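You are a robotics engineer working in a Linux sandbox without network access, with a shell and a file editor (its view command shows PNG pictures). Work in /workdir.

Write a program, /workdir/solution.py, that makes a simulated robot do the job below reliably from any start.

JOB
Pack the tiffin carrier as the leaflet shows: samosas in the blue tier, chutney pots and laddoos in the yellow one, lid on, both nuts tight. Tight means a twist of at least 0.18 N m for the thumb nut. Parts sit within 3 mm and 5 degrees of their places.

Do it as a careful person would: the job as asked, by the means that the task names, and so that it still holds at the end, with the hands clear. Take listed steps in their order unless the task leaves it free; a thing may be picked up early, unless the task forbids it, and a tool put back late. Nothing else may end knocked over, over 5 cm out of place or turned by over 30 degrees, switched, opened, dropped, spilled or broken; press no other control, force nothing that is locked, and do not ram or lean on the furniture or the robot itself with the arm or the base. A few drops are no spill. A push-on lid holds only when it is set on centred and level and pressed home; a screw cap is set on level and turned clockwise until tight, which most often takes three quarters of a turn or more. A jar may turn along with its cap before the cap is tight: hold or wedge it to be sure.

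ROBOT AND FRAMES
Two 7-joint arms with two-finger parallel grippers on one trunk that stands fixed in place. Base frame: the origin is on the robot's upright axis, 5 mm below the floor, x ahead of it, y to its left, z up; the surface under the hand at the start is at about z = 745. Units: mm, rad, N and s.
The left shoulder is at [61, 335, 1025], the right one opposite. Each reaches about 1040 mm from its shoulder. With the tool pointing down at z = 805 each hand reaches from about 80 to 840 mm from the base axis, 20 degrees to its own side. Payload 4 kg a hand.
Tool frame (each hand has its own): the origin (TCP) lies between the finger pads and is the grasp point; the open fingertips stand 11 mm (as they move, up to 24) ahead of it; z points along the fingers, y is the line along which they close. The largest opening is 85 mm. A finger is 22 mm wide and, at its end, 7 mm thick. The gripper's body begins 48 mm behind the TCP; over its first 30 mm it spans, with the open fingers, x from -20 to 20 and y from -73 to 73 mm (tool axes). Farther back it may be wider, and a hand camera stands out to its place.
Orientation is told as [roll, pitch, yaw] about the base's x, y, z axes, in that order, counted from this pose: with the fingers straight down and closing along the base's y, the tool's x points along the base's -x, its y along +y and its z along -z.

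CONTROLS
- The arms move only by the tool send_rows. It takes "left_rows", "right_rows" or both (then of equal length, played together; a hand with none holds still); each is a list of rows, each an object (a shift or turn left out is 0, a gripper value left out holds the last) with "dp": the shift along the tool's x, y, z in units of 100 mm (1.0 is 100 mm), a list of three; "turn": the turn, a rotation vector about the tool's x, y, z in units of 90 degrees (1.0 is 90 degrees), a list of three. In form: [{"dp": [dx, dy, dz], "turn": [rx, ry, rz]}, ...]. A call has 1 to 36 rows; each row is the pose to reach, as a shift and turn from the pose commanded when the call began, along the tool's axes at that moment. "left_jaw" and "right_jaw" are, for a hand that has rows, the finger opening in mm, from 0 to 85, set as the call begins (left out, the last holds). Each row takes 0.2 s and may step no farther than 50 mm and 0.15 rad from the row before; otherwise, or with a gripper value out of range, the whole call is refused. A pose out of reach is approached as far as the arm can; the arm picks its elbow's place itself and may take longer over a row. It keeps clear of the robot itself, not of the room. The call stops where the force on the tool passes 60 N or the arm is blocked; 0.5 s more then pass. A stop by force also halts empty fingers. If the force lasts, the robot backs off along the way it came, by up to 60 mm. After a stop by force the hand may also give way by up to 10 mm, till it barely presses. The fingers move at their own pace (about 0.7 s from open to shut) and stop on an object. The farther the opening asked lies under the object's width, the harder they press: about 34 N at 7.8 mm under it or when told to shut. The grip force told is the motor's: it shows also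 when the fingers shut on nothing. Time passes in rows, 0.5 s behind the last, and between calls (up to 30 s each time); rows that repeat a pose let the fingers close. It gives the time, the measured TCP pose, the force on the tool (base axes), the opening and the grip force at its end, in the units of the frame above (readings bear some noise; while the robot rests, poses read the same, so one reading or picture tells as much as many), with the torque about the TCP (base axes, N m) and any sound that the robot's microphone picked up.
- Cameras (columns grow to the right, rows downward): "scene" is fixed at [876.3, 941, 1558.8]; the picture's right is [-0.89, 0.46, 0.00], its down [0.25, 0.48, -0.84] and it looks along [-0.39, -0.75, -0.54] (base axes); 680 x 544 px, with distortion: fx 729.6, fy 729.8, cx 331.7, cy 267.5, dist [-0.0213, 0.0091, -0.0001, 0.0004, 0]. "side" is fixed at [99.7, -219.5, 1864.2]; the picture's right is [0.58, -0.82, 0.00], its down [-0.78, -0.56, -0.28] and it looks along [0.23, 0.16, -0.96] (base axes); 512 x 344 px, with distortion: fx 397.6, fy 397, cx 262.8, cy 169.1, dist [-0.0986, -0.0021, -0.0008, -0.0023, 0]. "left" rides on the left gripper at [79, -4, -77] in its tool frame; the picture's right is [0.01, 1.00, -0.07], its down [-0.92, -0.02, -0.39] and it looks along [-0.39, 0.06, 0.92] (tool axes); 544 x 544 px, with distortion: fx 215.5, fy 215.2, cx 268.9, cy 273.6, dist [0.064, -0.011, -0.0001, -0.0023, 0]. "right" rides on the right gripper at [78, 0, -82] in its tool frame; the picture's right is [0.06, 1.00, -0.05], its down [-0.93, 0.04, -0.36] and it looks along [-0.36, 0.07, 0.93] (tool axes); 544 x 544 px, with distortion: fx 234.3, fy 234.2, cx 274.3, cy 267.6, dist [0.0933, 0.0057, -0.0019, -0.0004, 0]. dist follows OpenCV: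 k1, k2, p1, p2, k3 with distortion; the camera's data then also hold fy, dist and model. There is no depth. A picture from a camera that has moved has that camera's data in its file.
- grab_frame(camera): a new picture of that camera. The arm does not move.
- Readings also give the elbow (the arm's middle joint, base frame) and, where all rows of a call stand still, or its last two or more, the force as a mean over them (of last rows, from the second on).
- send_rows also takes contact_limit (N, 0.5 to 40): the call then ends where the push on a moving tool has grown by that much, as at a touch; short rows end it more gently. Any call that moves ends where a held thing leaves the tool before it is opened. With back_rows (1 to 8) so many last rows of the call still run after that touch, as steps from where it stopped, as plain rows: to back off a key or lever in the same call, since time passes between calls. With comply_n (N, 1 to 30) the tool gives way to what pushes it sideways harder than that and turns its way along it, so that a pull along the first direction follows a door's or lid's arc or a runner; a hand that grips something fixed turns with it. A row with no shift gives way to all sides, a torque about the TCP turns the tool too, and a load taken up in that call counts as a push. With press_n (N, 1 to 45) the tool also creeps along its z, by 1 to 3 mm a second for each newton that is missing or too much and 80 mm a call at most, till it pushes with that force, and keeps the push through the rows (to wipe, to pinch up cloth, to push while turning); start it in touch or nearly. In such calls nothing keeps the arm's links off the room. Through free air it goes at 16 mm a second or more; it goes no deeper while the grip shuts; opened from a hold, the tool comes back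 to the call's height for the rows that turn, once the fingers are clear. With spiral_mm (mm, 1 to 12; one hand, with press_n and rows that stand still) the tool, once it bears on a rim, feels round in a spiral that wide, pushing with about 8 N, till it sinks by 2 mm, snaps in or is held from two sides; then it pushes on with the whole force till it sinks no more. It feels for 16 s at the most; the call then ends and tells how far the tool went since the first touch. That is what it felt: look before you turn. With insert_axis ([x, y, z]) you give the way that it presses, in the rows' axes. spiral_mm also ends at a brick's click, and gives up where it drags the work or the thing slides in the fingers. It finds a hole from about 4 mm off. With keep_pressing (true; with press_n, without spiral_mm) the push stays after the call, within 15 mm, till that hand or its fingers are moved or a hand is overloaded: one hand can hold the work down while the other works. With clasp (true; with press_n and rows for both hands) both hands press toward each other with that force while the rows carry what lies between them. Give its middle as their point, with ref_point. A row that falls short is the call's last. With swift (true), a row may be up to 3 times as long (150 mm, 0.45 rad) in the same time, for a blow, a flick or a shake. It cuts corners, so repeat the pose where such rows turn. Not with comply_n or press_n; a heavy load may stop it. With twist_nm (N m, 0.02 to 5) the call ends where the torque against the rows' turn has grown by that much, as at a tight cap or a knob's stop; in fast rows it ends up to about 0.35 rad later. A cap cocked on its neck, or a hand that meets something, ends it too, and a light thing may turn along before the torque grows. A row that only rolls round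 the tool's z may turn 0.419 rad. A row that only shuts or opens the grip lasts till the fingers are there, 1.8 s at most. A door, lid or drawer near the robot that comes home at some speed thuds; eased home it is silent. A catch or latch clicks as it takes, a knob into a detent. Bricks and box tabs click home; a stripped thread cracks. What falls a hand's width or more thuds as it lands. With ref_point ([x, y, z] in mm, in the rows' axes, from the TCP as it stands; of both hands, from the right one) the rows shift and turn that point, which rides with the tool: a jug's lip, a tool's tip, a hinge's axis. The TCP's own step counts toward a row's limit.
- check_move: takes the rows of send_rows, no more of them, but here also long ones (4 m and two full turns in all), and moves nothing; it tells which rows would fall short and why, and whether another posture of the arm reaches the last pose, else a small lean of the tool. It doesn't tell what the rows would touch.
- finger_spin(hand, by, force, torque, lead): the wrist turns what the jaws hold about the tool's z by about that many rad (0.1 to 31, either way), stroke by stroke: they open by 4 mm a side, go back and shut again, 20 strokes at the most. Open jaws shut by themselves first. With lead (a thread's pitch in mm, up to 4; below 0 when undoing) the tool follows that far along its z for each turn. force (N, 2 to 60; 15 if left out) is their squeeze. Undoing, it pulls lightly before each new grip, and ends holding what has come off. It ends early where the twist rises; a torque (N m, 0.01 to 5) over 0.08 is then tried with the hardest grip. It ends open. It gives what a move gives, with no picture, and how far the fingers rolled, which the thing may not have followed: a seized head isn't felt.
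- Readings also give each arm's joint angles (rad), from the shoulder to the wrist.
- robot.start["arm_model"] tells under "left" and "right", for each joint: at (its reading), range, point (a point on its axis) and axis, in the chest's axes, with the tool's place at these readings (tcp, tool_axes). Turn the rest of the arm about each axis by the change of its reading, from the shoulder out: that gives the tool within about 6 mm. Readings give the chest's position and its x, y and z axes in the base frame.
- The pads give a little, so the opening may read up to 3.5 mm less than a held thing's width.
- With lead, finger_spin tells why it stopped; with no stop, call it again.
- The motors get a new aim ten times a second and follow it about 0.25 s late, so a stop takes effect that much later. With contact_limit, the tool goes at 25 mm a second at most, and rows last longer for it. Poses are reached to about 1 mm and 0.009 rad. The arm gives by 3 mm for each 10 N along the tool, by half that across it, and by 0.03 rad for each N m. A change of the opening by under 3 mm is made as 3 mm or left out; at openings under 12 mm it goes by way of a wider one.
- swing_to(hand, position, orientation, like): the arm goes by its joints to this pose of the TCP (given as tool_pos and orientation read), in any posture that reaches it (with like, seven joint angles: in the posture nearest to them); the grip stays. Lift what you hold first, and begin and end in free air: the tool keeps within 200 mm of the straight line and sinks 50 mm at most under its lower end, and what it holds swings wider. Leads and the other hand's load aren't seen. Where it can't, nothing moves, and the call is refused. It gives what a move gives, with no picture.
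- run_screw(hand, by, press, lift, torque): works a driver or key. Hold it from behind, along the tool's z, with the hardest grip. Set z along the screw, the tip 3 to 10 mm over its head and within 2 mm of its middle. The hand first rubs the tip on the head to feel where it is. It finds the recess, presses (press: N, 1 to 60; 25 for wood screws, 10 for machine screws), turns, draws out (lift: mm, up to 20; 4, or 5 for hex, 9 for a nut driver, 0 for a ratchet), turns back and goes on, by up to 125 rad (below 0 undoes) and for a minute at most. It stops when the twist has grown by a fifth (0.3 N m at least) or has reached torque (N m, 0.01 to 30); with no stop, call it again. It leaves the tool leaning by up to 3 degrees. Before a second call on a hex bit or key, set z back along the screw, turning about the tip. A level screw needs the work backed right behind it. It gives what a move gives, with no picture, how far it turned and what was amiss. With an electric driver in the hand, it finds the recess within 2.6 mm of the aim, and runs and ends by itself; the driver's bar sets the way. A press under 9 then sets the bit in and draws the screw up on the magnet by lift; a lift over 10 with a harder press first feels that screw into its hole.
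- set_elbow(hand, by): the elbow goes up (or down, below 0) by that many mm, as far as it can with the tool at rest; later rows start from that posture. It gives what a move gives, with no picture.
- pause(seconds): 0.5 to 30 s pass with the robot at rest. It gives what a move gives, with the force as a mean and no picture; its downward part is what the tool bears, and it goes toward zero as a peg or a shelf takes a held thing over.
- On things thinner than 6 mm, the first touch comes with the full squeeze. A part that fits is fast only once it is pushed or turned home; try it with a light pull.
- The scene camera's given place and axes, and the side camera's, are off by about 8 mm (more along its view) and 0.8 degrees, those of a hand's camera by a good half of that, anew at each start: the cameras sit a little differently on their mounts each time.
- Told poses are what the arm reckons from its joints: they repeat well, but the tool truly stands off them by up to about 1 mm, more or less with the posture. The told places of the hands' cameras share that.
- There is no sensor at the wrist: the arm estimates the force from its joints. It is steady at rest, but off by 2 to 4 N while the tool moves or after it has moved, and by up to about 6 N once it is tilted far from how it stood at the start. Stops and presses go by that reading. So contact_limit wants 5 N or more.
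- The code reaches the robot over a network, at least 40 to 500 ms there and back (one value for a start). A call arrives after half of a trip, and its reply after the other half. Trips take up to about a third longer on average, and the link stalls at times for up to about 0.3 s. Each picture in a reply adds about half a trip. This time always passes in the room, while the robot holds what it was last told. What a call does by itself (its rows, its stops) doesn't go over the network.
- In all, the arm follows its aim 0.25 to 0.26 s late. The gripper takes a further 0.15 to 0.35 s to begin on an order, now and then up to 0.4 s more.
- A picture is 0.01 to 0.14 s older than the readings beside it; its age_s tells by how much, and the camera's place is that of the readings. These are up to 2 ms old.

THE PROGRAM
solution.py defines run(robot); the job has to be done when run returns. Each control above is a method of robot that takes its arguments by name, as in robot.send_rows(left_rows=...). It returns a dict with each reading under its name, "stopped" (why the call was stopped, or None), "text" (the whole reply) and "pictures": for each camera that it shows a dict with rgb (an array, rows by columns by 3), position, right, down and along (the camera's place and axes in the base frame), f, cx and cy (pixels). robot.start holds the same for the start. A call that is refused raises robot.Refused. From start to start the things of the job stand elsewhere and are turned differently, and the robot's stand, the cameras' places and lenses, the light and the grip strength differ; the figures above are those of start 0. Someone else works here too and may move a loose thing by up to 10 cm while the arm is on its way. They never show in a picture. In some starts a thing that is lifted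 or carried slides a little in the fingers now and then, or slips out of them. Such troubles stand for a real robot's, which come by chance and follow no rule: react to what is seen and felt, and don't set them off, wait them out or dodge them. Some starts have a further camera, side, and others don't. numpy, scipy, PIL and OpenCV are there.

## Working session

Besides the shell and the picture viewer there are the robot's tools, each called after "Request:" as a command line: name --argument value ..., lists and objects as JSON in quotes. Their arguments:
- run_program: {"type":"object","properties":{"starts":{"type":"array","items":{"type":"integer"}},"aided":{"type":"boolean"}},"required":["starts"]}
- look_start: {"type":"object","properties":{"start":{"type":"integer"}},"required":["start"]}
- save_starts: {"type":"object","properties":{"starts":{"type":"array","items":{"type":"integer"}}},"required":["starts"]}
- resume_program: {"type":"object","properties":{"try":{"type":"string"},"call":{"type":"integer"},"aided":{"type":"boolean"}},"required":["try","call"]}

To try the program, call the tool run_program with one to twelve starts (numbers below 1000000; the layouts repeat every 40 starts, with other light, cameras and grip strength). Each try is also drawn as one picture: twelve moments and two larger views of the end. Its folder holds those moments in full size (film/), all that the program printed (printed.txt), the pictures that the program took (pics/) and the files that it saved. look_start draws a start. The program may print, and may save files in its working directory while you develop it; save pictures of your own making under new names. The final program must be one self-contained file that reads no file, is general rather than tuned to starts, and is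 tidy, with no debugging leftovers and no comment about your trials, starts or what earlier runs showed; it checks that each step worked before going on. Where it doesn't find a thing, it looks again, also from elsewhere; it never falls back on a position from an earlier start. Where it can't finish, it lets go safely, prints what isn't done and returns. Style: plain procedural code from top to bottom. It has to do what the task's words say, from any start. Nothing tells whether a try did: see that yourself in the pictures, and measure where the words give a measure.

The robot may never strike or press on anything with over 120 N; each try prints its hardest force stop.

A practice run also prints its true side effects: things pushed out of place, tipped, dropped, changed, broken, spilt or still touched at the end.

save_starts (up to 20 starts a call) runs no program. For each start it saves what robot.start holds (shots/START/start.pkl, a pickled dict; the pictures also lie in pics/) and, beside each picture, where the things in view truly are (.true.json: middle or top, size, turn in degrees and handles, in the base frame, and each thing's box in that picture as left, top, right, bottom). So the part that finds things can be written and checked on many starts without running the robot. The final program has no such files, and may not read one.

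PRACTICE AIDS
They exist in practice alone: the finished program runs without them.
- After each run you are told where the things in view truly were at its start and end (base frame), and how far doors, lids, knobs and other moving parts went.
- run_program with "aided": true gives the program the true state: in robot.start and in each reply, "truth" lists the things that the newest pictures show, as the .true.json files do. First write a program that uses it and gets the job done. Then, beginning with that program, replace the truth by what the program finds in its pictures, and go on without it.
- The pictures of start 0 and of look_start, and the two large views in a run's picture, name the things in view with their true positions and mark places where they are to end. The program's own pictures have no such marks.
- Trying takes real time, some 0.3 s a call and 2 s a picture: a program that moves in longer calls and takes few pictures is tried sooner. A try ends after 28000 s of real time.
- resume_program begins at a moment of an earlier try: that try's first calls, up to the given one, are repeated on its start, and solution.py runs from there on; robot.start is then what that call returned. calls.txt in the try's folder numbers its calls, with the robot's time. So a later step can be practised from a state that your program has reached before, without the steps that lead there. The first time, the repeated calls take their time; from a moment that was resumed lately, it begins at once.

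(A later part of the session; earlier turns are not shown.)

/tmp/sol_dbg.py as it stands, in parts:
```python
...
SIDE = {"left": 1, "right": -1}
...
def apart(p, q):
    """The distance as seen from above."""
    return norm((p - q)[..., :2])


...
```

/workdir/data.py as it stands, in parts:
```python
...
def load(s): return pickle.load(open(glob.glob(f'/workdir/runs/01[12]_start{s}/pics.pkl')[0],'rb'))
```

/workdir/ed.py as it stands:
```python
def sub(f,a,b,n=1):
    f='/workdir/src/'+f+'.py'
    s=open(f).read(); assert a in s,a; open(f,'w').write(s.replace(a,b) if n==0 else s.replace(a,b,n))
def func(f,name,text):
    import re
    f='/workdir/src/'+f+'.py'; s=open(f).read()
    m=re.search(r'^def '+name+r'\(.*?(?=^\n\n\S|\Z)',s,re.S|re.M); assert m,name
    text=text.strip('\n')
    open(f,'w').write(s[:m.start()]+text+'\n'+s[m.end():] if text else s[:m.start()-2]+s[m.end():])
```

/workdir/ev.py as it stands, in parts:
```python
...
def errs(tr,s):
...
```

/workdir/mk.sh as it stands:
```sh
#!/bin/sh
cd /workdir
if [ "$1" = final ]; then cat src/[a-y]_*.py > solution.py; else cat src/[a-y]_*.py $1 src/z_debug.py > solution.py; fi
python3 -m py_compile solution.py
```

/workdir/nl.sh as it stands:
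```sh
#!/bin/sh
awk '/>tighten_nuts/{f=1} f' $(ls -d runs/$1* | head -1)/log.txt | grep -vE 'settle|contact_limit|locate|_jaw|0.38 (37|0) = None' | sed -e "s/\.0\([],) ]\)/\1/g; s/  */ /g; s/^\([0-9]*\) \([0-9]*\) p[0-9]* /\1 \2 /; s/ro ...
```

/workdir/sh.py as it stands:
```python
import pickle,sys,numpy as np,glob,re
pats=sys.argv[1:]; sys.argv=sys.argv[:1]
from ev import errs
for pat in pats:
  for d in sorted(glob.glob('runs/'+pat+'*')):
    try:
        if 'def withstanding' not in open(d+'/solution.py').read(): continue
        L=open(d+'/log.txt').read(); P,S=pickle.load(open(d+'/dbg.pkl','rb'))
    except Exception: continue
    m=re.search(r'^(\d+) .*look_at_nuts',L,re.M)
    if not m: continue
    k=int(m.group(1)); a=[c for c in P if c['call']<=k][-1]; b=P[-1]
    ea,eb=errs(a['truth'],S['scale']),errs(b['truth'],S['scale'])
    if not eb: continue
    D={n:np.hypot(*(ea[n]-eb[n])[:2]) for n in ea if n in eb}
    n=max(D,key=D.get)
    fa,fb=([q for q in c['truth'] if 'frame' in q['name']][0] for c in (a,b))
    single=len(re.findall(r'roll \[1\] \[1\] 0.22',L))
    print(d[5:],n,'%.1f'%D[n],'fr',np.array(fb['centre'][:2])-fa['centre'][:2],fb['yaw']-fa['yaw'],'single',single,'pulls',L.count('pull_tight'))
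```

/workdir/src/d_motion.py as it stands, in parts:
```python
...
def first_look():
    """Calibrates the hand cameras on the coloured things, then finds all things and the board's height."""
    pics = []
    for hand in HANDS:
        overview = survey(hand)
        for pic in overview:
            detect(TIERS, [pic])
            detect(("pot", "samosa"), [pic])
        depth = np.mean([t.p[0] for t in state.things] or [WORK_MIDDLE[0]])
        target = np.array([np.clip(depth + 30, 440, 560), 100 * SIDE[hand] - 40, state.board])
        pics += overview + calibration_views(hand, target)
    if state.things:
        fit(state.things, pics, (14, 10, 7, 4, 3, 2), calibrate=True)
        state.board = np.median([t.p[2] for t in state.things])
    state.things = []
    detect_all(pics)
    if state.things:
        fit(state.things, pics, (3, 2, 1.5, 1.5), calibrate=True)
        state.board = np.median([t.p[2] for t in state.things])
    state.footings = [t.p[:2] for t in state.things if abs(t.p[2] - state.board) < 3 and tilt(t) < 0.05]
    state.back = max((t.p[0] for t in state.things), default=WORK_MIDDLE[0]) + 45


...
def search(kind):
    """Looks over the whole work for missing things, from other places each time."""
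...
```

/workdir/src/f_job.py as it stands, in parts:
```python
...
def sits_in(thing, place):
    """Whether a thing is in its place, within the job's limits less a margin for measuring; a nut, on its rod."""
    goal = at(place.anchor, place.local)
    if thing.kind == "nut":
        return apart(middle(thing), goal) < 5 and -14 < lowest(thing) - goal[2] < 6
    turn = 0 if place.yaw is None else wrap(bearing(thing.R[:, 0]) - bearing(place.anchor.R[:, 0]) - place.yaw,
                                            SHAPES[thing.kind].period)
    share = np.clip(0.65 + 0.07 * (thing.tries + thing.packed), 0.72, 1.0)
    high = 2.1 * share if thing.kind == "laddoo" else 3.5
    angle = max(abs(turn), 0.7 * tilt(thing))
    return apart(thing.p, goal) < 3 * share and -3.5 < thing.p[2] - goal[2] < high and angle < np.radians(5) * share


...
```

```bash
cd /workdir && cat > /tmp/a.py <<'E'
import glob,re,numpy as np
first=[]
for f in sorted(glob.glob('runs/04[349]*/log.txt')+glob.glob('runs/05[28]*/log.txt')):
    prev=None; nud=None
    for l in open(f):
        if '>nudge' in l: nud=l.split('>nudge ')[1][:3]
        if '>pack ' in l: kind=l.split()[-1]
        if re.search(r' inspect (left|right)',l):
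            v=[np.array(a.split(),float) for a,b in re.findall(r'\[([-\d. ]+)\]([P-])',l)]
            if nud and prev and len(prev)==len(v):
                i=np.argmax([np.hypot(*(a-b)[:2]) for a,b in zip(v,prev)]); print(f[5:8]+f[14:-8].rjust(4),nud,prev[i][:2],v[i][:2],end=' | ')
            m=re.search(r'REL aim\[([-\d. ]+)\] fall\[([-\d. ]+)\]',l)
            if m and kind=='samosa' and not nud: first.append(np.r_[np.array(m.group(1).split(),float),np.array(m.group(2).split(),float)])
            prev=v; nud=None
F=np.array(first); F=F[np.hypot(F[:,0],F[:,1])<3]; e=F[:,:2]+F[:,3:5]; r=np.hypot(*e.T)
np.set_printoptions(precision=2,suppress=True)
print('\n',len(F),'aim',F[:,:3].mean(0),F[:,:3].std(0),'fall',np.median(F[:,3:],0),F[r<4,3:].std(0),'err pct',np.percentile(r,[25,50,75,85,90,95]))
E
python3 /tmp/a.py; sed -n '14,60p' src/e_plan.py; grep -n "def drop_height" -A14 src/e_plan.py;  grep -n "def plan_nudge" -A32 src/e_plan.py
```

```text
043   0 sam [ 0.8 -1.7] [0.5 0.4] | 043   1 sam [ 2.  -3.9] [ 1.1 -0.2] | 043  10 sam [0.5 1.2] [0.5 1.6] | 043  10 sam [0.2 1.9] [0.6 0.9] | 043  17 sam [-1.9  0.2] [ 0.  -0.6] | 043  17 sam [-1.9  0. ] [0.  0.7] | 044  44 sam [0.9 2.2] [0.9 0.4] | 044  48 sam [1.7 2.6] [1.7 0.5] | 044  49 sam [ 0.5 -2.3] [1.3 0.5] | 044  49 sam [0.6 1.8] [1.4 0.7] | 044  49 sam [1.4 0.7] [0.2 0. ] | 044  49 sam [-1.5  0.1] [ 0.2 -0.5] | 044  58 sam [ 0.3 -1.8] [ 0.1 -0.6] | 044  81 sam [ 1.6 -1.5] [-0.1 -0.5] | 044  90 sam [-2.1 -0.1] [0.  0.5] | 049  58 sam [ 0.9 -2.3] [ 1.  -0.8] | 052  95 sam [ 1.3 -2.5] [1.  0.2] | 058 125 sam [2.2 3.5] [1.  0.6] | 058 125 sam [1.3 2.3] [0.4 1.8] | 058  89 sam [ 1.  -2.2] [-0.5  0. ] | 
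 223 aim [ 0.19  0.2  -8.71] [0.53 0.51 1.68] fall [-0.1  0.6  8.6] [1.   0.53 1.71] err pct [0.92 1.21 1.52 1.69 1.8  2.08]
def grips(thing):
    """The ways to take a thing: the tool's pose, the jaw's openings and how much each way is disliked."""
    kind, axes = thing.kind, thing.R
    pitches = [(0, a, 0) for a in (0, -0.2, 0.2, -0.4, 0.4)]
    if kind in TIERS:
        diagonals = np.radians([135, 45] if kind == "blue" else [135])
        spots = [("cross", (0, 0, TIER_FLOOR), a, -2.4, pitches[:1], 0) for a in diagonals]
        spots += [("wall", 73.5 * heading(a) + 31 * UP, a, 9, pitches, 60)
                  for a in np.radians([50, 90, 130, -50, -90, -130])]
    elif kind == "lid":
        leans = [(a, b, 0) for a in (0, -0.15, 0.15, -0.3, 0.3) for _, b, _ in pitches]
        spots = [(kind, (0, 0, 32.3), 0, 12, leans, 0)]
    elif kind == "frame":
        spots = [(kind, (side * ROD_SPAN, 0, 68), 0, 17, pitches, 0) for side in (-1, 1)]
    elif kind == "samosa":
        spots = [(kind, 5.6 * heading(a) + 10.4 * UP, a, 3.9, pitches, 0) for a in np.radians([0, 120, 240])]
    else:
        height, depth = {"pot": (28, 10), "laddoo": (13.6, 5), "nut": (7, 3.8)}[kind]
        lean = lean_of(thing.R[:, 2])
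        axes = rotation(lean)
        steps = range(12) if np.sin(norm(lean)) <= 0.6 else (0, -0.8, 0.8) if kind == "nut" else (0,)
        ways = bearing(lean) + np.array(steps) * np.pi / 12
        if norm(lean) > 0.1:
            pitches = [(0, side * norm(lean) + a, 0) for side in (-1, 1) for a in np.linspace(-0.9, 0.9, 13)]
        if norm(lean) > 0.7:
            height, depth = SHAPES[kind].height / 2, 5
        spots = [(kind, height * UP, a, depth, pitches, 0) for a in ways]
    options = []
    for name, point, closing, depth, leans, dislike in spots:
        width, to_take, to_release = GRIP[name]
        to_take = 7 if in_carrier(thing) else to_take
        width *= 1 if name == "cross" else state.scale
        for flip in (-1, 1):
            for lean in leans:
                R = axes @ tool_axes(closing + flip * np.pi / 2, lean)
                slant = norm(lean_of(-R[:, 2]))
                if slant < 1.0:
                    p = at(thing, point) + R[:, 2] * (depth - (kind == "nut") * 8 * slant - fingertip(width))
                    options.append(SimpleNamespace(name=name, p=p, R=R, width=width, take=width + to_take,
                                                   release=width + to_release, cost=dislike + 60 * slant))
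    return options


def clearance(p, R, shut, jaw, points):
    """How near the gripper and its camera get to any of these points, coming along the tool's axis and closing."""
    x, y, z = ((points - p) @ R).T
    y, tip, inner, half = np.abs(y), fingertip(shut), shut / 2, jaw / 2
68:def drop_height(p, R, grip, points):
69-    """From how high food has to be let go for the fingers to stay clear of the dividers and the other food."""
70-    heights = np.arange(0.5, 14, 0.5)
71-    return next((h for h in heights if clearance(p + h * UP, R, grip.width, grip.release, points) > 1.2), np.inf)
72-
73-
74-def height_of_hand(p, R, jaw):
75-    """The height of the lowest corner of the fingers, or of the gripper and its camera less a margin."""
76-    corners = [box((-11, 11), (-jaw / 2 - 7, jaw / 2 + 7), (fingertip(jaw),)), box((-60, 120), (-45, 45), (-55,))]
77-    return (p + np.vstack(corners) @ R.T)[:, 2].min()
78-
79-
80-def obstacles(thing, centre):
81-    """Points on the other things round a place."""
82-    near = [t for t in state.things if t is not thing and apart(t.p, centre) < 240]
160:def plan_nudge(thing, place):
161-    """The best hand and high, light grip for sliding food that lies a little off into its place, or None."""
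162-    goal = at(place.anchor, place.local)
163-    if thing.kind == "samosa":
164-        turn = spin(wrap(bearing(place.anchor.R[:, 0]) + place.yaw - bearing(thing.R[:, 0]), SHAPES["samosa"].period))
165-        width, offset, ways = 38.6, 5.1, bearing(thing.R[:, 0]) + np.radians([0, 120, 240])
166-    else:
167-        turn = np.eye(3)
168-        width, offset, ways = 35.0, 0.0, bearing(goal - place.anchor.p) + np.radians([90, 80, 100])
169-    points = obstacles(thing, goal)
170-    width *= state.scale
171-    options = []
172-    for way in ways:
173-        reach = state.scale * (offset * heading(way) + 15 * UP) + fingertip(width) * UP
174-        p = np.r_[thing.p[:2], goal[2]] + reach
175-        for hand, R in ((hand, tool_axes(way + flip * np.pi / 2)) for hand in HANDS for flip in (-1, 1)):
176-            ends = [(p, R), (goal + turn @ reach, turn @ R)]
177-            gap = min(clearance(*end, width, width + 6, points) for end in ends)
178-            if gap > -1.5 and all(within_reach(hand, *end) for end in ends):
179-                cost = -10 * min(gap, 1.5) + 6 * (hand in state.resting) + variety(5)
180-                options.append(SimpleNamespace(cost=cost, hand=hand, width=width, p=p, R=R, goal=ends[1]))
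181-    return min(options, key=lambda option: option.cost, default=None)
182-
183-
184-def plan_push(thing, place):
185-    """The best hand and line for the shut fingers to push fallen food in its tier towards its place, or None."""
186-    points, own = obstacles(thing, thing.p), at(thing, SHAPES[thing.kind].surface)
187-    shift = (at(place.anchor, place.local) - middle(thing)) * [1, 1, 0]
188-    centre = np.r_[middle(thing)[:2], at(place.anchor, DIVIDER_TOP * UP)[2] + fingertip(0)]
189-    options = []
190-    for swerve, lift, quarter in product((0, -0.4, 0.4, -0.8, 0.8, -1.1, 1.1), (3, 7, 11), range(4)):
191-        way = heading(bearing(shift) + swerve)
192-        R = tool_axes(bearing(way) + quarter * np.pi / 2)
```

```bash
cd /workdir && cat > /tmp/e.py <<'E'
from ed import *
sub('f_job','''    return apart(thing.p, goal) < 3 * share and -3.5 < thing.p[2] - goal[2] < high and angle < np.radians(5) * share
''','''    centred = apart(thing.p, goal) < 3 * share ** 1.5
    return centred and -3.5 < thing.p[2] - goal[2] < high and angle < np.radians(5) * share
''')
sub('d_motion','100 * SIDE[hand] - 40','75 * SIDE[hand] - 15')
E
PYTHONPATH=. python3 /tmp/e.py; python3 lint.py; ./mk.sh
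```

```text
undefined run error
```

Request:
run_program --starts '[20,21,22,23,24,25,26,27,28,29]' --aided true

```text
start 20: the program ran to its end; ended at 1695 s after 967 calls; force stops 0; side effects: none; picture: runs/059_start20/film.png
truly, at the start (base frame, mm): tiffin frame middle [542.0, -63.0, 795.0], turned -76.0 degrees; blue tier middle [375.0, -332.0, 761.0], turned -134.0 degrees; yellow tier middle [574.0, 158.0, 761.0], turned -133.0 degrees; samosa middle [421.0, 85.0, 751.0], turned -64.0 degrees; samosa middle [333.0, 3.0, 751.0], turned -120.0 degrees; samosa middle [535.0, -211.0, 751.0], turned 99.0 degrees; samosa middle [372.0, -185.0, 751.0], turned 111.0 degrees; chutney pot middle [356.0, 305.0, 754.0], turned 79.0 degrees; laddoo middle [314.0, 89.0, 756.0], turned 27.0 degrees; chutney pot middle [423.0, 183.0, 757.0], turned -101.0 degrees; laddoo middle [443.0, 239.0, 756.0], turned -109.0 degrees; tiffin lid middle [593.0, -386.0, 760.0], turned 90.0 degrees; thumb nut middle [628.0, 76.0, 748.0], turned -105.0 degrees; thumb nut middle [623.0, -194.0, 748.0], turned -151.0 degrees; grey pastry board middle [478.0, -80.0, 737.0], turned -90.0 degrees; tiffin carrier leaflet middle [849.0, -135.0, 860.0], turned -79.0 degrees
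truly, at the end (base frame, mm): tiffin frame middle [544.0, -62.0, 795.0], turned -77.0 degrees; blue tier middle [543.0, -62.0, 769.0], turned -77.0 degrees; yellow tier middle [544.0, -62.0, 809.0], turned 103.0 degrees; samosa middle [585.0, -89.0, 763.0], turned -122.0 degrees; samosa middle [528.0, -100.0, 763.0], turned -89.0 degrees; samosa middle [559.0, -24.0, 763.0], turned 88.0 degrees; samosa middle [502.0, -36.0, 763.0], turned 57.0 degrees; chutney pot middle [582.0, -86.0, 809.0], turned -16.0 degrees; laddoo middle [521.0, -100.0, 808.0], turned 51.0 degrees; chutney pot middle [506.0, -39.0, 809.0], turned 174.0 degrees; laddoo middle [567.0, -25.0, 809.0], turned -167.0 degrees; tiffin lid middle [544.0, -61.0, 849.0], turned 103.0 degrees; thumb nut middle [523.0, 24.0, 843.0], turned 89.0 degrees; thumb nut middle [564.0, -148.0, 843.0], turned 154.0 degrees; grey pastry board middle [478.0, -80.0, 737.0], turned -90.0 degrees
The tiffin carrier is packed and both nuts are tight.
cpu 28 (-455.8, 33) (441.0, 471) {'elbow!': 4, 'settle': 16, 'set_down': 1}

start 21: the program ran to its end; ended at 1461 s after 907 calls; force stops 0; side effects: none; picture: runs/059_start21/film.png
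truly, at the start (base frame, mm): tiffin frame middle [612.0, -138.0, 810.0], turned -99.0 degrees; blue tier middle [435.0, -389.0, 777.0], turned 156.0 degrees; yellow tier middle [664.0, -473.0, 777.0], turned -38.0 degrees; samosa middle [478.0, 23.0, 767.0], turned 178.0 degrees; samosa middle [459.0, -73.0, 767.0], turned 118.0 degrees; samosa middle [439.0, -159.0, 767.0], turned 33.0 degrees; samosa middle [448.0, -222.0, 767.0], turned -17.0 degrees; chutney pot middle [444.0, 116.0, 773.0], turned 45.0 degrees; laddoo middle [572.0, 91.0, 772.0], turned 47.0 degrees; chutney pot middle [574.0, 290.0, 765.0], turned -58.0 degrees; laddoo middle [463.0, 226.0, 772.0], turned -67.0 degrees; tiffin lid middle [686.0, 118.0, 776.0], turned -95.0 degrees; thumb nut middle [725.0, -191.0, 764.0], turned 134.0 degrees; thumb nut middle [644.0, -296.0, 764.0], turned 86.0 degrees; grey pastry board middle [569.0, -130.0, 753.0], turned -96.0 degrees; tiffin carrier leaflet middle [916.0, -194.0, 888.0], turned -97.0 degrees
truly, at the end (base frame, mm): tiffin frame middle [579.0, -44.0, 810.0], turned -101.0 degrees; blue tier middle [579.0, -44.0, 784.0], turned -100.0 degrees; yellow tier middle [580.0, -44.0, 825.0], turned 79.0 degrees; samosa middle [553.0, -13.0, 779.0], turned 153.0 degrees; samosa middle [606.0, -85.0, 779.0], turned -148.0 degrees; samosa middle [544.0, -62.0, 779.0], turned 5.0 degrees; samosa middle [618.0, -16.0, 779.0], turned -57.0 degrees; chutney pot middle [605.0, -80.0, 824.0], turned 20.0 degrees; laddoo middle [544.0, -69.0, 824.0], turned -31.0 degrees; chutney pot middle [554.0, -8.0, 824.0], turned -71.0 degrees; laddoo middle [616.0, -20.0, 824.0], turned -80.0 degrees; tiffin lid middle [579.0, -44.0, 864.0], turned -101.0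 degrees; thumb nut middle [563.0, -129.0, 858.0], turned -160.0 degrees; thumb nut middle [595.0, 42.0, 857.0], turned -167.0 degrees; grey pastry board middle [569.0, -130.0, 753.0], turned -96.0 degrees
The tiffin carrier is packed and both nuts are tight.
cpu 31 (-468.9, 893) (418.0, 11) {'elbow!': 4, 'set_down': 1, 'settle': 17, 'look_round': 1, 'pick_up!': 1}

start 22: the program ran to its end; ended at 1587 s after 967 calls; force stops 0; side effects: none; picture: runs/059_start22/film.png
truly, at the start (base frame, mm): tiffin frame middle [500.0, -66.0, 801.0], turned -89.0 degrees; blue tier middle [585.0, 223.0, 768.0], turned 167.0 degrees; yellow tier middle [526.0, -368.0, 768.0], turned -105.0 degrees; samosa middle [360.0, 64.0, 758.0], turned 62.0 degrees; samosa middle [362.0, -11.0, 758.0], turned -132.0 degrees; samosa middle [329.0, -119.0, 758.0], turned 148.0 degrees; samosa middle [333.0, -168.0, 758.0], turned -19.0 degrees; chutney pot middle [456.0, 286.0, 763.0], turned 132.0 degrees; laddoo middle [572.0, 62.0, 763.0], turned -18.0 degrees; chutney pot middle [428.0, 167.0, 763.0], turned 161.0 degrees; laddoo middle [349.0, 131.0, 763.0], turned 16.0 degrees; tiffin lid middle [357.0, -326.0, 767.0], turned 18.0 degrees; thumb nut middle [469.0, 110.0, 755.0], turned -169.0 degrees; thumb nut middle [621.0, -137.0, 755.0], turned -46.0 degrees; grey pastry board middle [459.0, -83.0, 744.0], turned -93.0 degrees
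truly, at the end (base frame, mm): tiffin frame middle [499.0, -69.0, 801.0], turned -88.0 degrees; blue tier middle [500.0, -68.0, 775.0], turned 92.0 degrees; yellow tier middle [499.0, -68.0, 815.0], turned -88.0 degrees; samosa middle [465.0, -33.0, 769.0], turned 47.0 degrees; samosa middle [529.0, -42.0, 769.0], turned -163.0 degrees; samosa middle [468.0, -102.0, 769.0], turned 138.0 degrees; samosa middle [532.0, -91.0, 769.0], turned -13.0 degrees; chutney pot middle [531.0, -98.0, 815.0], turned 105.0 degrees; laddoo middle [470.0, -99.0, 814.0], turned -23.0 degrees; chutney pot middle [467.0, -39.0, 815.0], turned 161.0 degrees; laddoo middle [529.0, -36.0, 814.0], turned 21.0 degrees; tiffin lid middle [499.0, -68.0, 855.0], turned 92.0 degrees; thumb nut middle [503.0, -155.0, 848.0], turned 71.0 degrees; thumb nut middle [496.0, 18.0, 848.0], turned -129.0 degrees; grey pastry board middle [460.0, -83.0, 744.0], turned -93.0 degrees
The tiffin carrier is packed and both nuts are tight.
cpu 28 (-489.1, 955) (434.9, 10) {'elbow!': 4, 'settle': 15}

start 23: the program ran to its end; ended at 2001 s after 1579 calls; force stops 0; side effects: none; picture: runs/059_start23/film.png
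truly, at the start (base frame, mm): tiffin frame middle [530.0, -22.0, 805.0], turned -84.0 degrees; blue tier middle [586.0, -304.0, 771.0], turned 98.0 degrees; yellow tier middle [396.0, -300.0, 771.0], turned 160.0 degrees; samosa middle [625.0, 33.0, 762.0], turned 15.0 degrees; samosa middle [368.0, 6.0, 762.0], turned -85.0 degrees; samosa middle [405.0, -58.0, 762.0], turned 45.0 degrees; samosa middle [333.0, -171.0, 762.0], turned -63.0 degrees; chutney pot middle [289.0, 312.0, 767.0], turned 168.0 degrees; laddoo middle [321.0, 86.0, 767.0], turned -44.0 degrees; chutney pot middle [356.0, 180.0, 767.0], turned -71.0 degrees; laddoo middle [420.0, 366.0, 759.0], turned -40.0 degrees; tiffin lid middle [542.0, 236.0, 771.0], turned -162.0 degrees; thumb nut middle [432.0, 105.0, 758.0], turned -66.0 degrees; thumb nut middle [327.0, -51.0, 758.0], turned 168.0 degrees; grey pastry board middle [475.0, -32.0, 747.0], turned -85.0 degrees
truly, at the end (base frame, mm): tiffin frame middle [530.0, -22.0, 805.0], turned -85.0 degrees; blue tier middle [530.0, -21.0, 779.0], turned 95.0 degrees; yellow tier middle [530.0, -23.0, 819.0], turned -85.0 degrees; samosa middle [508.0, -55.0, 773.0], turned -100.0 degrees; samosa middle [557.0, -51.0, 773.0], turned 110.0 degrees; samosa middle [504.0, 8.0, 773.0], turned -71.0 degrees; samosa middle [552.0, 13.0, 773.0], turned 80.0 degrees; chutney pot middle [564.0, -51.0, 819.0], turned 155.0 degrees; laddoo middle [559.0, 11.0, 819.0], turned -52.0 degrees; chutney pot middle [496.0, 6.0, 819.0], turned -71.0 degrees; laddoo middle [501.0, -56.0, 819.0], turned -93.0 degrees; tiffin lid middle [530.0, -22.0, 859.0], turned 95.0 degrees; thumb nut middle [538.0, -109.0, 852.0], turned -26.0 degrees; thumb nut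 middle [522.0, 65.0, 852.0], turned -116.0 degrees; grey pastry board middle [475.0, -32.0, 747.0], turned -85.0 degrees
The tiffin carrier is packed and both nuts are tight.
cpu 29 (-450.9, 1565) (468.0, 10) {'elbow!': 5, 'settle': 17, 'set_down': 1}

start 24: the program ran to its end; ended at 1582 s after 1000 calls; force stops 0; side effects: none; picture: runs/059_start24/film.png
truly, at the start (base frame, mm): tiffin frame middle [623.0, -153.0, 804.0], turned -85.0 degrees; blue tier middle [600.0, -431.0, 770.0], turned -102.0 degrees; yellow tier middle [419.0, -348.0, 770.0], turned 108.0 degrees; samosa middle [357.0, 102.0, 760.0], turned -148.0 degrees; samosa middle [345.0, -13.0, 760.0], turned 50.0 degrees; samosa middle [346.0, -84.0, 760.0], turned 31.0 degrees; samosa middle [422.0, -227.0, 760.0], turned -175.0 degrees; chutney pot middle [491.0, 273.0, 765.0], turned 135.0 degrees; laddoo middle [471.0, 2.0, 765.0], turned 45.0 degrees; chutney pot middle [442.0, 203.0, 765.0], turned 61.0 degrees; laddoo middle [519.0, 17.0, 765.0], turned -14.0 degrees; tiffin lid middle [571.0, 143.0, 769.0], turned 135.0 degrees; thumb nut middle [335.0, 263.0, 756.0], turned 29.0 degrees; thumb nut middle [492.0, -90.0, 756.0], turned 132.0 degrees; grey pastry board middle [501.0, -95.0, 745.0], turned -88.0 degrees
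truly, at the end (base frame, mm): tiffin frame middle [519.0, -112.0, 804.0], turned -92.0 degrees; blue tier middle [518.0, -112.0, 777.0], turned -92.0 degrees; yellow tier middle [520.0, -112.0, 819.0], turned 88.0 degrees; samosa middle [544.0, -78.0, 771.0], turned 74.0 degrees; samosa middle [486.0, -134.0, 771.0], turned 14.0 degrees; samosa middle [485.0, -74.0, 771.0], turned 44.0 degrees; samosa middle [552.0, -149.0, 771.0], turned -137.0 degrees; chutney pot middle [550.0, -144.0, 818.0], turned 151.0 degrees; laddoo middle [486.0, -142.0, 818.0], turned -60.0 degrees; chutney pot middle [488.0, -79.0, 818.0], turned 55.0 degrees; laddoo middle [553.0, -81.0, 818.0], turned -85.0 degrees; tiffin lid middle [519.0, -112.0, 859.0], turned 88.0 degrees; thumb nut middle [516.0, -201.0, 852.0], turned -49.0 degrees; thumb nut middle [522.0, -23.0, 852.0], turned 106.0 degrees; grey pastry board middle [501.0, -95.0, 745.0], turned -88.0 degrees; red tray middle [594.0, 677.0, 750.0], turned -93.0 degrees
The tiffin carrier is packed and both nuts are tight.
cpu 37 (-522.9, 983) (474.9, 997) {'elbow!': 5, 'set_down': 10, 'settle': 16, 'look_round': 1, 'locate!': 5, 'put_into_carrier!': 1, 'search': 1, 'unwind': 1}

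start 25: the program ran to its end; ended at 1417 s after 853 calls; force stops 0; side effects: none; picture: runs/059_start25/film.png
truly, at the start (base frame, mm): tiffin frame middle [483.0, -191.0, 813.0], turned -100.0 degrees; blue tier middle [320.0, -543.0, 779.0], turned 158.0 degrees; yellow tier middle [576.0, 19.0, 779.0], turned -171.0 degrees; samosa middle [431.0, -21.0, 769.0], turned 147.0 degrees; samosa middle [335.0, -95.0, 769.0], turned 171.0 degrees; samosa middle [596.0, -280.0, 769.0], turned -22.0 degrees; samosa middle [357.0, -240.0, 769.0], turned -5.0 degrees; chutney pot middle [453.0, 88.0, 774.0], turned 64.0 degrees; laddoo middle [386.0, 177.0, 774.0], turned 87.0 degrees; chutney pot middle [348.0, -15.0, 774.0], turned 79.0 degrees; laddoo middle [329.0, 184.0, 774.0], turned 16.0 degrees; tiffin lid middle [540.0, -432.0, 778.0], turned 8.0 degrees; thumb nut middle [309.0, 43.0, 765.0], turned 34.0 degrees; thumb nut middle [328.0, -332.0, 765.0], turned -117.0 degrees; grey pastry board middle [447.0, -197.0, 754.0], turned -95.0 degrees; tiffin carrier leaflet middle [836.0, -185.0, 880.0], turned -92.0 degrees
truly, at the end (base frame, mm): tiffin frame middle [459.0, -167.0, 813.0], turned -101.0 degrees; blue tier middle [459.0, -166.0, 787.0], turned -100.0 degrees; yellow tier middle [459.0, -167.0, 828.0], turned -100.0 degrees; samosa middle [491.0, -135.0, 781.0], turned 62.0 degrees; samosa middle [433.0, -132.0, 781.0], turned 155.0 degrees; samosa middle [430.0, -194.0, 781.0], turned -116.0 degrees; samosa middle [487.0, -206.0, 781.0], turned -147.0 degrees; chutney pot middle [434.0, -129.0, 828.0], turned 51.0 degrees; laddoo middle [497.0, -141.0, 827.0], turned 125.0 degrees; chutney pot middle [485.0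, -205.0, 828.0], turned 34.0 degrees; tiffin lid middle [460.0, -167.0, 869.0], turned 80.0 degrees; thumb nut middle [476.0, -79.0, 862.0], turned 58.0 degrees; thumb nut middle [443.0, -255.0, 862.0], turned -111.0 degrees; grey pastry board middle [447.0, -197.0, 754.0], turned -95.0 degrees; red tray middle [675.0, 609.0, 760.0], turned -109.0 degrees
The tiffin carrier is packed and both nuts are tight.
cpu 29 (-563.8, 798) (373.0, 15) {'elbow!': 6, 'set_down': 1, 'settle': 18}

start 26: the program ran to its end; ended at 2331 s after 1442 calls; force stops 0; side effects: none; picture: runs/059_start26/film.png
truly, at the start (base frame, mm): tiffin frame middle [516.0, -148.0, 812.0], turned 57.0 degrees; blue tier middle [364.0, -407.0, 778.0], turned -9.0 degrees; yellow tier middle [596.0, -420.0, 778.0], turned -173.0 degrees; samosa middle [381.0, 68.0, 768.0], turned 164.0 degrees; samosa middle [346.0, -3.0, 768.0], turned 7.0 degrees; samosa middle [361.0, -152.0, 768.0], turned -132.0 degrees; samosa middle [342.0, -208.0, 768.0], turned -120.0 degrees; chutney pot middle [449.0, 169.0, 773.0], turned 96.0 degrees; laddoo middle [470.0, 233.0, 773.0], turned -120.0 degrees; chutney pot middle [368.0, 311.0, 765.0], turned 61.0 degrees; laddoo middle [361.0, 199.0, 773.0], turned 39.0 degrees; tiffin lid middle [565.0, 147.0, 777.0], turned 107.0 degrees; thumb nut middle [450.0, 61.0, 764.0], turned 167.0 degrees; thumb nut middle [670.0, -183.0, 758.0], turned 66.0 degrees; grey pastry board middle [485.0, -102.0, 753.0], turned -93.0 degrees; tiffin carrier leaflet middle [833.0, -66.0, 890.0], turned -91.0 degrees
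truly, at the end (base frame, mm): tiffin frame middle [503.0, -135.0, 812.0], turned 63.0 degrees; blue tier middle [503.0, -134.0, 786.0], turned 62.0 degrees; yellow tier middle [503.0, -135.0, 827.0], turned -117.0 degrees; samosa middle [541.0, -116.0, 780.0], turned 47.0 degrees; samosa middle [495.0, -93.0, 780.0], turned -104.0 degrees; samosa middle [465.0, -152.0, 780.0], turned -131.0 degrees; samosa middle [518.0, -182.0, 780.0], turned -164.0 degrees; chutney pot middle [489.0, -91.0, 827.0], turned 45.0 degrees; laddoo middle [460.0, -149.0, 826.0], turned -82.0 degrees; chutney pot middle [517.0, -179.0, 827.0], turned 15.0 degrees; laddoo middle [545.0, -121.0, 826.0], turned 21.0 degrees; tiffin lid middle [502.0, -135.0, 868.0], turned 63.0 degrees; thumb nut middle [462.0, -215.0, 861.0], turned -16.0 degrees; thumb nut middle [544.0, -54.0, 861.0], turned 128.0 degrees; grey pastry board middle [485.0, -102.0, 753.0], turned -93.0 degrees
The tiffin carrier is packed and both nuts are tight.
cpu 36 (-523.1, 1329) (443.1, 1233) {'elbow!': 5, 'set_down': 4, 'settle': 16, 'look_round': 2, 'pick_up!': 3, 'put_into_carrier!': 1, 'unwind': 1}

start 27: the program ran to its end; ended at 1426 s after 899 calls; force stops 0; side effects: none; picture: runs/059_start27/film.png
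truly, at the start (base frame, mm): tiffin frame middle [756.0, -221.0, 797.0], turned 132.0 degrees; blue tier middle [781.0, -438.0, 762.0], turned -132.0 degrees; yellow tier middle [579.0, -484.0, 762.0], turned -95.0 degrees; samosa middle [642.0, -3.0, 753.0], turned -78.0 degrees; samosa middle [578.0, -80.0, 753.0], turned -169.0 degrees; samosa middle [604.0, -160.0, 753.0], turned -100.0 degrees; samosa middle [547.0, -226.0, 753.0], turned 75.0 degrees; chutney pot middle [729.0, 7.0, 758.0], turned -94.0 degrees; laddoo middle [655.0, 117.0, 758.0], turned -110.0 degrees; chutney pot middle [580.0, 218.0, 758.0], turned 98.0 degrees; laddoo middle [686.0, 172.0, 758.0], turned 131.0 degrees; tiffin lid middle [814.0, 169.0, 762.0], turned 69.0 degrees; thumb nut middle [680.0, 252.0, 742.0], turned -86.0 degrees; thumb nut middle [798.0, -36.0, 749.0], turned 26.0 degrees; grey pastry board middle [683.0, -146.0, 738.0], turned -94.0 degrees
truly, at the end (base frame, mm): tiffin frame middle [593.0, -20.0, 797.0], turned 119.0 degrees; blue tier middle [593.0, -19.0, 770.0], turned -61.0 degrees; yellow tier middle [593.0, -20.0, 812.0], turned -60.0 degrees; samosa middle [555.0, -2.0, 764.0], turned -48.0 degrees; samosa middle [581.0, -68.0, 764.0], turned 165.0 degrees; samosa middle [630.0, -35.0, 764.0], turned 134.0 degrees; samosa middle [598.0, 22.0, 764.0], turned 106.0 degrees; chutney pot middle [636.0, -32.0, 811.0], turned -124.0 degrees; laddoo middle [581.0, -62.0, 811.0], turned -92.0 degrees; chutney pot middle [549.0, -8.0, 811.0], turned 75.0 degrees; laddoo middle [605.0, 24.0, 811.0], turned 47.0 degrees; tiffin lid middle [593.0, -19.0, 853.0], turned 119.0 degrees; thumb nut middle [637.0, -98.0, 846.0], turned -140.0 degrees; thumb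 nut middle [548.0, 59.0, 846.0], turned -157.0 degrees; grey pastry board middle [684.0, -145.0, 738.0], turned -94.0 degrees
The tiffin carrier is packed and both nuts are tight.
cpu 31 (-458.0, 32) (455.1, 747) {'elbow!': 2, 'set_down': 6, 'settle': 16, 'locate!': 1}

start 28: the program ran to its end; ended at 1985 s after 1272 calls; force stops 0; side effects: none; picture: runs/059_start28/film.png
truly, at the start (base frame, mm): tiffin frame middle [687.0, -107.0, 795.0], turned 8.0 degrees; blue tier middle [575.0, -438.0, 761.0], turned -38.0 degrees; yellow tier middle [768.0, -402.0, 761.0], turned 29.0 degrees; samosa middle [564.0, 3.0, 751.0], turned -79.0 degrees; samosa middle [679.0, -287.0, 751.0], turned -167.0 degrees; samosa middle [540.0, -154.0, 751.0], turned 10.0 degrees; samosa middle [497.0, -250.0, 751.0], turned 98.0 degrees; chutney pot middle [555.0, -88.0, 756.0], turned -92.0 degrees; laddoo middle [447.0, 185.0, 756.0], turned 40.0 degrees; chutney pot middle [558.0, 201.0, 756.0], turned 166.0 degrees; laddoo middle [536.0, 303.0, 749.0], turned 172.0 degrees; tiffin lid middle [715.0, 128.0, 760.0], turned -25.0 degrees; thumb nut middle [826.0, -31.0, 740.0], turned 117.0 degrees; thumb nut middle [618.0, -267.0, 748.0], turned 103.0 degrees; grey pastry board middle [636.0, -140.0, 736.0], turned -85.0 degrees
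truly, at the end (base frame, mm): tiffin frame middle [585.0, 20.0, 795.0], turned 118.0 degrees; blue tier middle [584.0, 21.0, 768.0], turned -62.0 degrees; yellow tier middle [584.0, 20.0, 809.0], turned 118.0 degrees; samosa middle [631.0, 5.0, 763.0], turned -106.0 degrees; samosa middle [597.0, 70.0, 763.0], turned -15.0 degrees; samosa middle [537.0, 36.0, 763.0], turned 71.0 degrees; samosa middle [570.0, -27.0, 763.0], turned 163.0 degrees; chutney pot middle [541.0, 34.0, 809.0], turned 0.0 degrees; laddoo middle [570.0, -21.0, 808.0], turned 36.0 degrees; chutney pot middle [627.0, 7.0, 809.0], turned 114.0 degrees; laddoo middle [597.0, 63.0, 808.0], turned -99.0 degrees; tiffin lid middle [584.0, 21.0, 849.0], turned -62.0 degrees; thumb nut middle [626.0, -58.0, 843.0], turned -71.0 degrees; thumb nut middle [543.0, 98.0, 843.0], turned 121.0 degrees; grey pastry board middle [636.0, -140.0, 736.0], turned -85.0 degrees
The tiffin carrier is packed and both nuts are tight.
cpu 34 (-479.0, 32) (441.0, 10) {'elbow!': 11, 'set_down': 5, 'settle': 15, 'unwind': 1}

start 29: the program ran to its end; ended at 1786 s after 899 calls; force stops 0; side effects: none; picture: runs/059_start29/film.png
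truly, at the start (base frame, mm): tiffin frame middle [558.0, -168.0, 805.0], turned -89.0 degrees; blue tier middle [394.0, -427.0, 771.0], turned -126.0 degrees; yellow tier middle [596.0, 70.0, 771.0], turned -141.0 degrees; samosa middle [379.0, -62.0, 761.0], turned -97.0 degrees; samosa middle [376.0, -147.0, 761.0], turned 155.0 degrees; samosa middle [410.0, 43.0, 761.0], turned 17.0 degrees; samosa middle [412.0, -244.0, 761.0], turned -177.0 degrees; chutney pot middle [386.0, 156.0, 766.0], turned -169.0 degrees; laddoo middle [480.0, 58.0, 766.0], turned 98.0 degrees; chutney pot middle [392.0, 234.0, 763.0], turned -124.0 degrees; laddoo middle [495.0, 255.0, 758.0], turned 86.0 degrees; tiffin lid middle [643.0, -500.0, 770.0], turned -140.0 degrees; thumb nut middle [462.0, -22.0, 758.0], turned 175.0 degrees; thumb nut middle [343.0, -305.0, 758.0], turned 99.0 degrees; grey pastry board middle [493.0, -171.0, 746.0], turned -94.0 degrees; tiffin carrier leaflet middle [849.0, -75.0, 875.0], turned -93.0 degrees
truly, at the end (base frame, mm): tiffin frame middle [513.0, -124.0, 805.0], turned -90.0 degrees; blue tier middle [512.0, -124.0, 778.0], turned -90.0 degrees; yellow tier middle [513.0, -125.0, 819.0], turned -90.0 degrees; samosa middle [481.0, -148.0, 772.0], turned 15.0 degrees; samosa middle [536.0, -155.0, 772.0], turned 106.0 degrees; samosa middle [488.0, -92.0, 772.0], turned -73.0 degrees; samosa middle [544.0, -100.0, 772.0], turned -164.0 degrees; chutney pot middle [545.0, -156.0, 819.0], turned -137.0 degrees; laddoo middle [544.0, -93.0, 818.0], turned 92.0 degrees; chutney pot middle [481.0, -94.0, 819.0], turned -173.0 degrees; laddoo middle [483.0, -156.0, 818.0], turned 44.0 degrees; tiffin lid middle [513.0, -124.0, 859.0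], turned -90.0 degrees; thumb nut middle [512.0, -212.0, 852.0], turned -105.0 degrees; thumb nut middle [513.0, -36.0, 852.0], turned -86.0 degrees; grey pastry board middle [493.0, -171.0, 746.0], turned -94.0 degrees
The tiffin carrier is packed and both nuts are tight.
cpu 28 (-510.1, 829) (442.0, 12) {'elbow!': 4, 'set_down': 4, 'settle': 15, 'locate!': 1}
```

```bash
cd /workdir; python3 ev.py 059; python3 sh.py 059 | awk '{printf "%s ",$3}'; echo; grep -E "thud|left the tool|SHORT|blocked|stops so" runs/059*/log.txt | sed 's/  */ /g; s/runs.059_//; s/.log.txt//' | cut -c1-180
```

```text
059_start20 s 1.4/0 s 1.1/1 s 1.0/2 s 1.9/2 c 0.8/0 c 0.2/0 l 0.7/0 l 0.7/0
  call 959 l135 [-1.9 -0.3  0.   0. ] -> [0.4 0.6 0.  0. ]
059_start21 s 0.5/2 s 1.3/2 s 1.1/0 s 1.3/2 c 1.1/0 c 0.1/0 l 0.3/0 l 0.3/0
059_start22 s 1.0/0 s 1.0/1 s 1.3/0 s 0.6/0 c 0.7/0 c 0.5/0 l 0.8/0 l 1.0/0
059_start23 s 0.3/0 s 0.6/1 s 1.4/0 s 0.6/0 c 0.4/0 c 0.3/0 l 0.5/0 l 0.5/0
059_start24 s 1.5/0 s 1.0/1 s 1.4/1 s 1.6/2 c 1.0/0 c 0.3/0 l 0.6/0 l 0.7/0
059_start25 s 0.4/1 s 3.7/0!! s 3.1/3!! s 2.1/1 c 1.0/0 c 0.9/0 l 0.4/0 l 1.1/0
  call 354 s135 [-0.1  2.9  1.   0. ] -> [-0.9  1.9 -2.   0. ]
  call 846 s135 [-0.9  1.9 -2.   0. ] -> [ 2.6  1.8 -3.   0. ]
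  call 846 s225 [0.4 0.1 1.  0. ] -> [ 1.6 -3.3  0.   0. ]
059_start26 s 1.0/1 s 0.3/2 s 1.1/2 s 0.5/1 c 1.2/0 c 1.0/0 l 0.1/0 l 0.2/0
  call 624 s45 [ 2.2 -3.7  0.   0. ] -> [ 0.7  1.7 -1.   0. ]
059_start27 s 1.5/3 s 1.4/0 s 0.9/2 s 1.3/0 c 0.3/0 c 0.6/0 l 0.8/0 l 0.4/0
059_start28 s 0.9/2 s 0.8/2 s 0.9/0 s 2.6/2 c 1.4/0 c 0.3/0 l 0.7/0 l 0.8/0
059_start29 s 1.6/0 s 1.8/0 s 1.4/0 s 0.8/2 c 0.6/0 c 1.0/0 l 0.4/0 l 1.1/0
1.8 1.7 1.4 0.9 1.9 3.2 1.4 1.4 1.2 1.6 
start21:718 1015 p117 . l {} [685.5, 117.2, 831.2] F [-0.9, 1.3, 0.9] T -0.1 w 0.0 56.1 stopped in row 5 (left hand): the held thing left the tool; the commanded pose is now the me
start24:841 1191 p175 . r {} [397.3, 135.1, 908.5] F [-1.0, 0.1, 1.4] T 0.12 w 21.7 0.0 stopped in row 4 (right hand): the held thing left the tool; the commanded pose is now the m
start24:841 1192 p175 SHORT right [ 568.3 -173.3 921.8] [397.3 135.1 908.5] [ 1.4 -2.7 786.7] [0.819, 0.754, -0.239, 1.215, 0.176, 1.192, 1.379] True 1.79
start24:988 1559 p195 SHORT left [ 454.5 -156.6 921.8] [ 460.9 -155.6 920.9] [ 2. -3. 14.8] [0.984, 0.874, 0.265, 0.916, -0.202, 1.372, -0.784] True 4.03
start26:1174 1655 p137 . r {} [450.9, 60.7, 815.1] F [-2.1, -0.2, -1.2] T -0.25 w 21.4 0.1 stopped in row 5 (right hand): the held thing left the tool; the commanded pose is now th
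start26:1214 1728 p148 . r {} [532.9, 58.0, 931.2] F [-1.4, 0.1, 0.6] T -0.26 w 21.8 0.1 heard: thud stopped in row 6 (right hand): the held thing left the tool; the commanded pose
start26:1214 1730 p148 SHORT right [ 429.1 -109.9 931.8] [532.9 58. 931.2] [ 0.8 0.6 -5.8] [0.883, 0.834, 0.469, 1.005, -0.351, 1.372, -1.421] True 4.61
start26:1247 1797 p157 SHORT right [603.8 -16. 931.8] [529.6 94. 931.9] [ 1.9 1.4 -2056. ] [0.394, 1.339, -1.834, 0.845, -1.574, -1.92, 3.058] True 0.42
start28:1057 1488 p139 SHORT left [555.6 92.3 912.5] [542.9 105.7 911.9] [ -0.1 3. 613.2] [-0.072, 1.473, -2.039, 1.37, -1.581, -2.047, 3.065] True 1.73
```

```bash
cd /workdir && ./nl.sh 059_start25 130 | awk 'NR<6 || !/0.22 0 = None/ || /F[5-9] |F[1-9][0-9]/' | cut -c1-120; cat > /tmp/a.py <<'E'
import pickle,sys,numpy as np,glob
P,S=pickle.load(open('runs/059_start25/dbg.pkl','rb'))
for a,b in zip(P[-3]['truth'],P[-1]['truth']): print(a['name'],a['centre'],a['yaw'],np.array(b['centre'])-a['centre'],b['yaw']-a['yaw'])
E
python3 /tmp/a.py
```

```text
760 1131 >tighten_nuts
764 1136 look gaps[6.7 6.4] TRUE [461, -168] y-100 nuts[(868, 134), (868, 343)] [[807, 849], [849, 889]]
768 1145 reach_for_nut = True 
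773 1157 reach_for_nut = True 
775 1165  0.22 0 = None l a2.10 T0.03 F2 w26 r a2.10 T-0.04 F4 w26 0.27
791 1234  0.22 0 = TQl l a0.85 T-0.08 F0 w26 r a0.85 T0.10 F0 w26 0.27
791 1234 run_down [2] = True 
794 1242  0.04 0 = None l a0.40 T0.06 F1 w26 0.3
795 1245  0.04 0 = None r a2.10 T-0.11 F1 w26 0.3
799 1260  0.22 0 = TQl l a0.41 T-0.04 F0 w26 r a0.41 T-0.06 F1 w26 0.27
799 1260 run_down [2] = True 
802 1270  0.04 0 = None l a0.40 T-0.07 F1 w26 0.3
803 1273  0.04 0 = None r a2.10 T-0.03 F2 w26 0.3
819 1344  0.22 0 = TQl l a1.49 T-0.23 F1 w26 r a1.50 T-0.01 F3 w26 0.27
819 1344 run_down [2] = True 
822 1352  0.04 0 = TQl l a0.07 T0.29 F4 w26 0.3
823 1356  0.04 0 = TQr r a2.01 T0.08 F2 w26 0.3
826 1362  0.04 0 = TQl l a0.02 T-0.18 F3 w26 0.3
827 1365  0.04 0 = TQr r a1.89 T-0.38 F3 w26 0.3
830 1371  0.04 0 = TQl l a0.07 T-0.13 F2 w26 0.3
831 1373  0.04 0 = TQr r a1.74 T-0.36 F4 w26 0.3
831 1373 pull_tight [2] = True 
837 1382 ELBOW right [299.9, -528.1, 1307.9] [217.9, -398.9, 1409] [-0.368, 0.433, -0.766] [ 0.1 0.1 -0.4]
837 1382 . r {'hand': 'right', 'by': 108.5} [443.3, -255.7, 931.6] F [0.3, 0.7, 0.6] T -0.16 w 40 0 
839 1388 ELBOW right [214, -489.1, 1382.8] [184.1, -408, 1419] [-0.513, 0.367, -0.787] [ 0.2 -0.1 0.2]
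839 1388 . r {'hand': 'right', 'by': 41.3} [446.2, -299, 972.8] F [0.4, 0.2, -0.9] T -0.07 w 40 0.1 
841 1393 ELBOW right [181.1, -490.1, 1395] [162, -419.1, 1423] [-0.663, 0.339, -0.84] [ 0.7 0. -0.2]
841 1393 . r {'hand': 'right', 'by': 32.6} [449.5, -342, 1012.9] F [-0.7, 0.3, -0.4] T 0.01 w 40 0.1 
844 1398 ELBOW left [168.8, -15.1, 1240.8] [206, 63.8, 1316.1] [1.091, 0.796, 0.679] [1. 0.6 0.1]
844 1398 . l {'hand': 'left', 'by': 83.3} [477.6, -79, 932.1] F [0.9, 0, 0.5] T 0.05 w 39.6 0.1 
848 1405 look gaps[1. 0.7] TRUE [459, -167] y-101 nuts[(862, 159), (862, 350)] [[807, 849], [849, 889]]
848 1405 tighten_nuts = True 
tiffin frame [461.0, -168.0, 813.0] -100.0 [-2.  1.  0.] -1.0
blue tier [461.0, -167.0, 787.0] -100.0 [-2.  1.  0.] 0.0
yellow tier [462.0, -168.0, 828.0] -100.0 [-3.  1.  0.] 0.0
samosa [491.0, -138.0, 781.0] 63.0 [0. 3. 0.] -1.0
samosa [434.0, -136.0, 781.0] 156.0 [-1.  4.  0.] -1.0
samosa [432.0, -196.0, 781.0] -116.0 [-2.  2.  0.] 0.0
samosa [490.0, -208.0, 781.0] -146.0 [-3.  2.  0.] -1.0
chutney pot [436.0, -130.0, 828.0] 52.0 [-2.  1.  0.] -1.0
laddoo [499.0, -142.0, 827.0] 126.0 [-2.  1.  0.] -1.0
chutney pot [487.0, -205.0, 828.0] 35.0 [-2.  0.  0.] -1.0
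laddoo [424.0, -193.0, 827.0] -27.0 [-2.  1.  0.] 0.0
tiffin lid [462.0, -167.0, 869.0] 80.0 [-2.  0.  0.] 0.0
thumb nut [477.0, -79.0, 868.0] 34.0 [-1.  0. -6.] 24.0
thumb nut [446.0, -256.0, 868.0] -117.0 [-3.  1. -6.] 6.0
grey pastry board [447.0, -197.0, 754.0] -95.0 [0. 0. 0.] 0.0
red tray [675.0, 609.0, 760.0] -109.0 [ 161. -794.  120.] 17.0
```

```bash
cd /workdir && cat x/vib1.py | head -30; cat x/res.py; ls runs/059_start25/state*; cat > /tmp/a.py <<'E'
import pickle,sys,numpy as np,glob,re
sys.argv=sys.argv[:1]
from ev import errs
rows=[]
for d in sorted(glob.glob('runs/034*')+glob.glob('runs/04[349]*')+glob.glob('runs/05[289]*')):
    try: L=open(d+'/log.txt').read(); P,S=pickle.load(open(d+'/dbg.pkl','rb'))
    except Exception: continue
    m=re.search(r'^(\d+) .*look_at_nuts',L,re.M)
    if not m or '044_start44' in d: continue
    k=int(m.group(1)); a=[c for c in P if c['call']<=k][-1]; b=P[-1]
    ea,eb=errs(a['truth'],S['scale']),errs(b['truth'],S['scale'])
    if len(eb)<8 or len(ea)<8: continue
    rows.append([np.hypot(*(ea[n]-eb[n])[:2]) for n in sorted(ea)])
R=np.array(rows); print(sorted(ea),len(R)); print(np.sqrt((np.minimum(R,3)**2).mean(0))); print((R>2.3).sum(0))
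E
PYTHONPATH=. python3 /tmp/a.py
```

```text
def resume(robot,f):
    import pickle
    s=pickle.load(open('/workdir/runs/'+f,'rb')); s=s[1] if isinstance(s,tuple) else s
    state.__dict__.update(s); state.robot=robot; state.reading=robot.start
    state.aim = {hand: measured(hand) for hand in HANDS}
_F0={}
def show(h,*pre):
    tr=state.robot.grab_frame(camera=h)['truth']; f=[q for q in tr if 'frame' in q['name']][0]; Rf=spin(np.radians(f['yaw']))
    food=np.array([((np.array(q['centre'])-f['centre'])@Rf)[:2] for q in tr if q['name'] in ('samosa','laddoo')])
    if len(food)==6: _F0.setdefault('f',food); food=norm(food-_F0['f']).round()
    _log('SHOW',*pre,'F',state.reading[h+'_wrist_force'],'T',state.reading[h+'_torque'][2],f['centre'][:2],f['yaw'],'nuts',[(q['centre'][2],(q['yaw']-f['yaw'])%360) for q in tr if 'thumb' in q['name']],[(*q['foot_top_z'],q['tilt']) for q in tr if q['name'] in ('yellow tier','tiffin lid')],food)
def roll(hand,a,step=0.14,**k):
    p,R=state.aim[hand]; n=int(np.ceil(abs(a)/step))
    return send(hand,[(p,spin(-a*min(i,n)/n)@R) for i in range(1,n+2)],**k)
def both_on():
    nuts = dict(zip(HANDS, sorted((t for t in state.things if t.kind == "nut"), key=lambda t: -t.p[1])))
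    state.resting=set(); state.setbacks=0
    for t in nuts.values(): t.turns=0
    for h in HANDS: leave_nut(h)
    look_at_nuts('left',nuts); park('left')
    for h in HANDS:
        out=bearing(nuts[h].p-the('lid').p)
        assert take_nut(h,nuts[h],tool_axes(out+np.pi-SIDE[h]*1.0+0.5))
    return nuts
def strokes(h,n,parts,sign=1):
    for k in range(n):
        if sign<0: set_jaw(h,38); roll(h,1.05)
        set_jaw(h,0)
        for i in range(parts):

def resume(robot,f):
    import pickle
    s=pickle.load(open('/workdir/runs/'+f,'rb')); s=s[1] if isinstance(s,tuple) else s
    state.__dict__.update(s); state.robot=robot; state.reading=robot.start
    state.aim = {hand: measured(hand) for hand in HANDS}
runs/059_start25/state_102.pkl
runs/059_start25/state_443.pkl
runs/059_start25/state_474.pkl
runs/059_start25/state_577.pkl
runs/059_start25/state_66.pkl
runs/059_start25/state_667.pkl
runs/059_start25/state_697.pkl
runs/059_start25/state_760.pkl
['c225', 'c45', 'l135', 'l315', 's135', 's225', 's315', 's45'] 68
[0.9 1.  1.  1.1 1.  1.1 1.  1. ]
[0 0 1 2 1 2 1 0]
```

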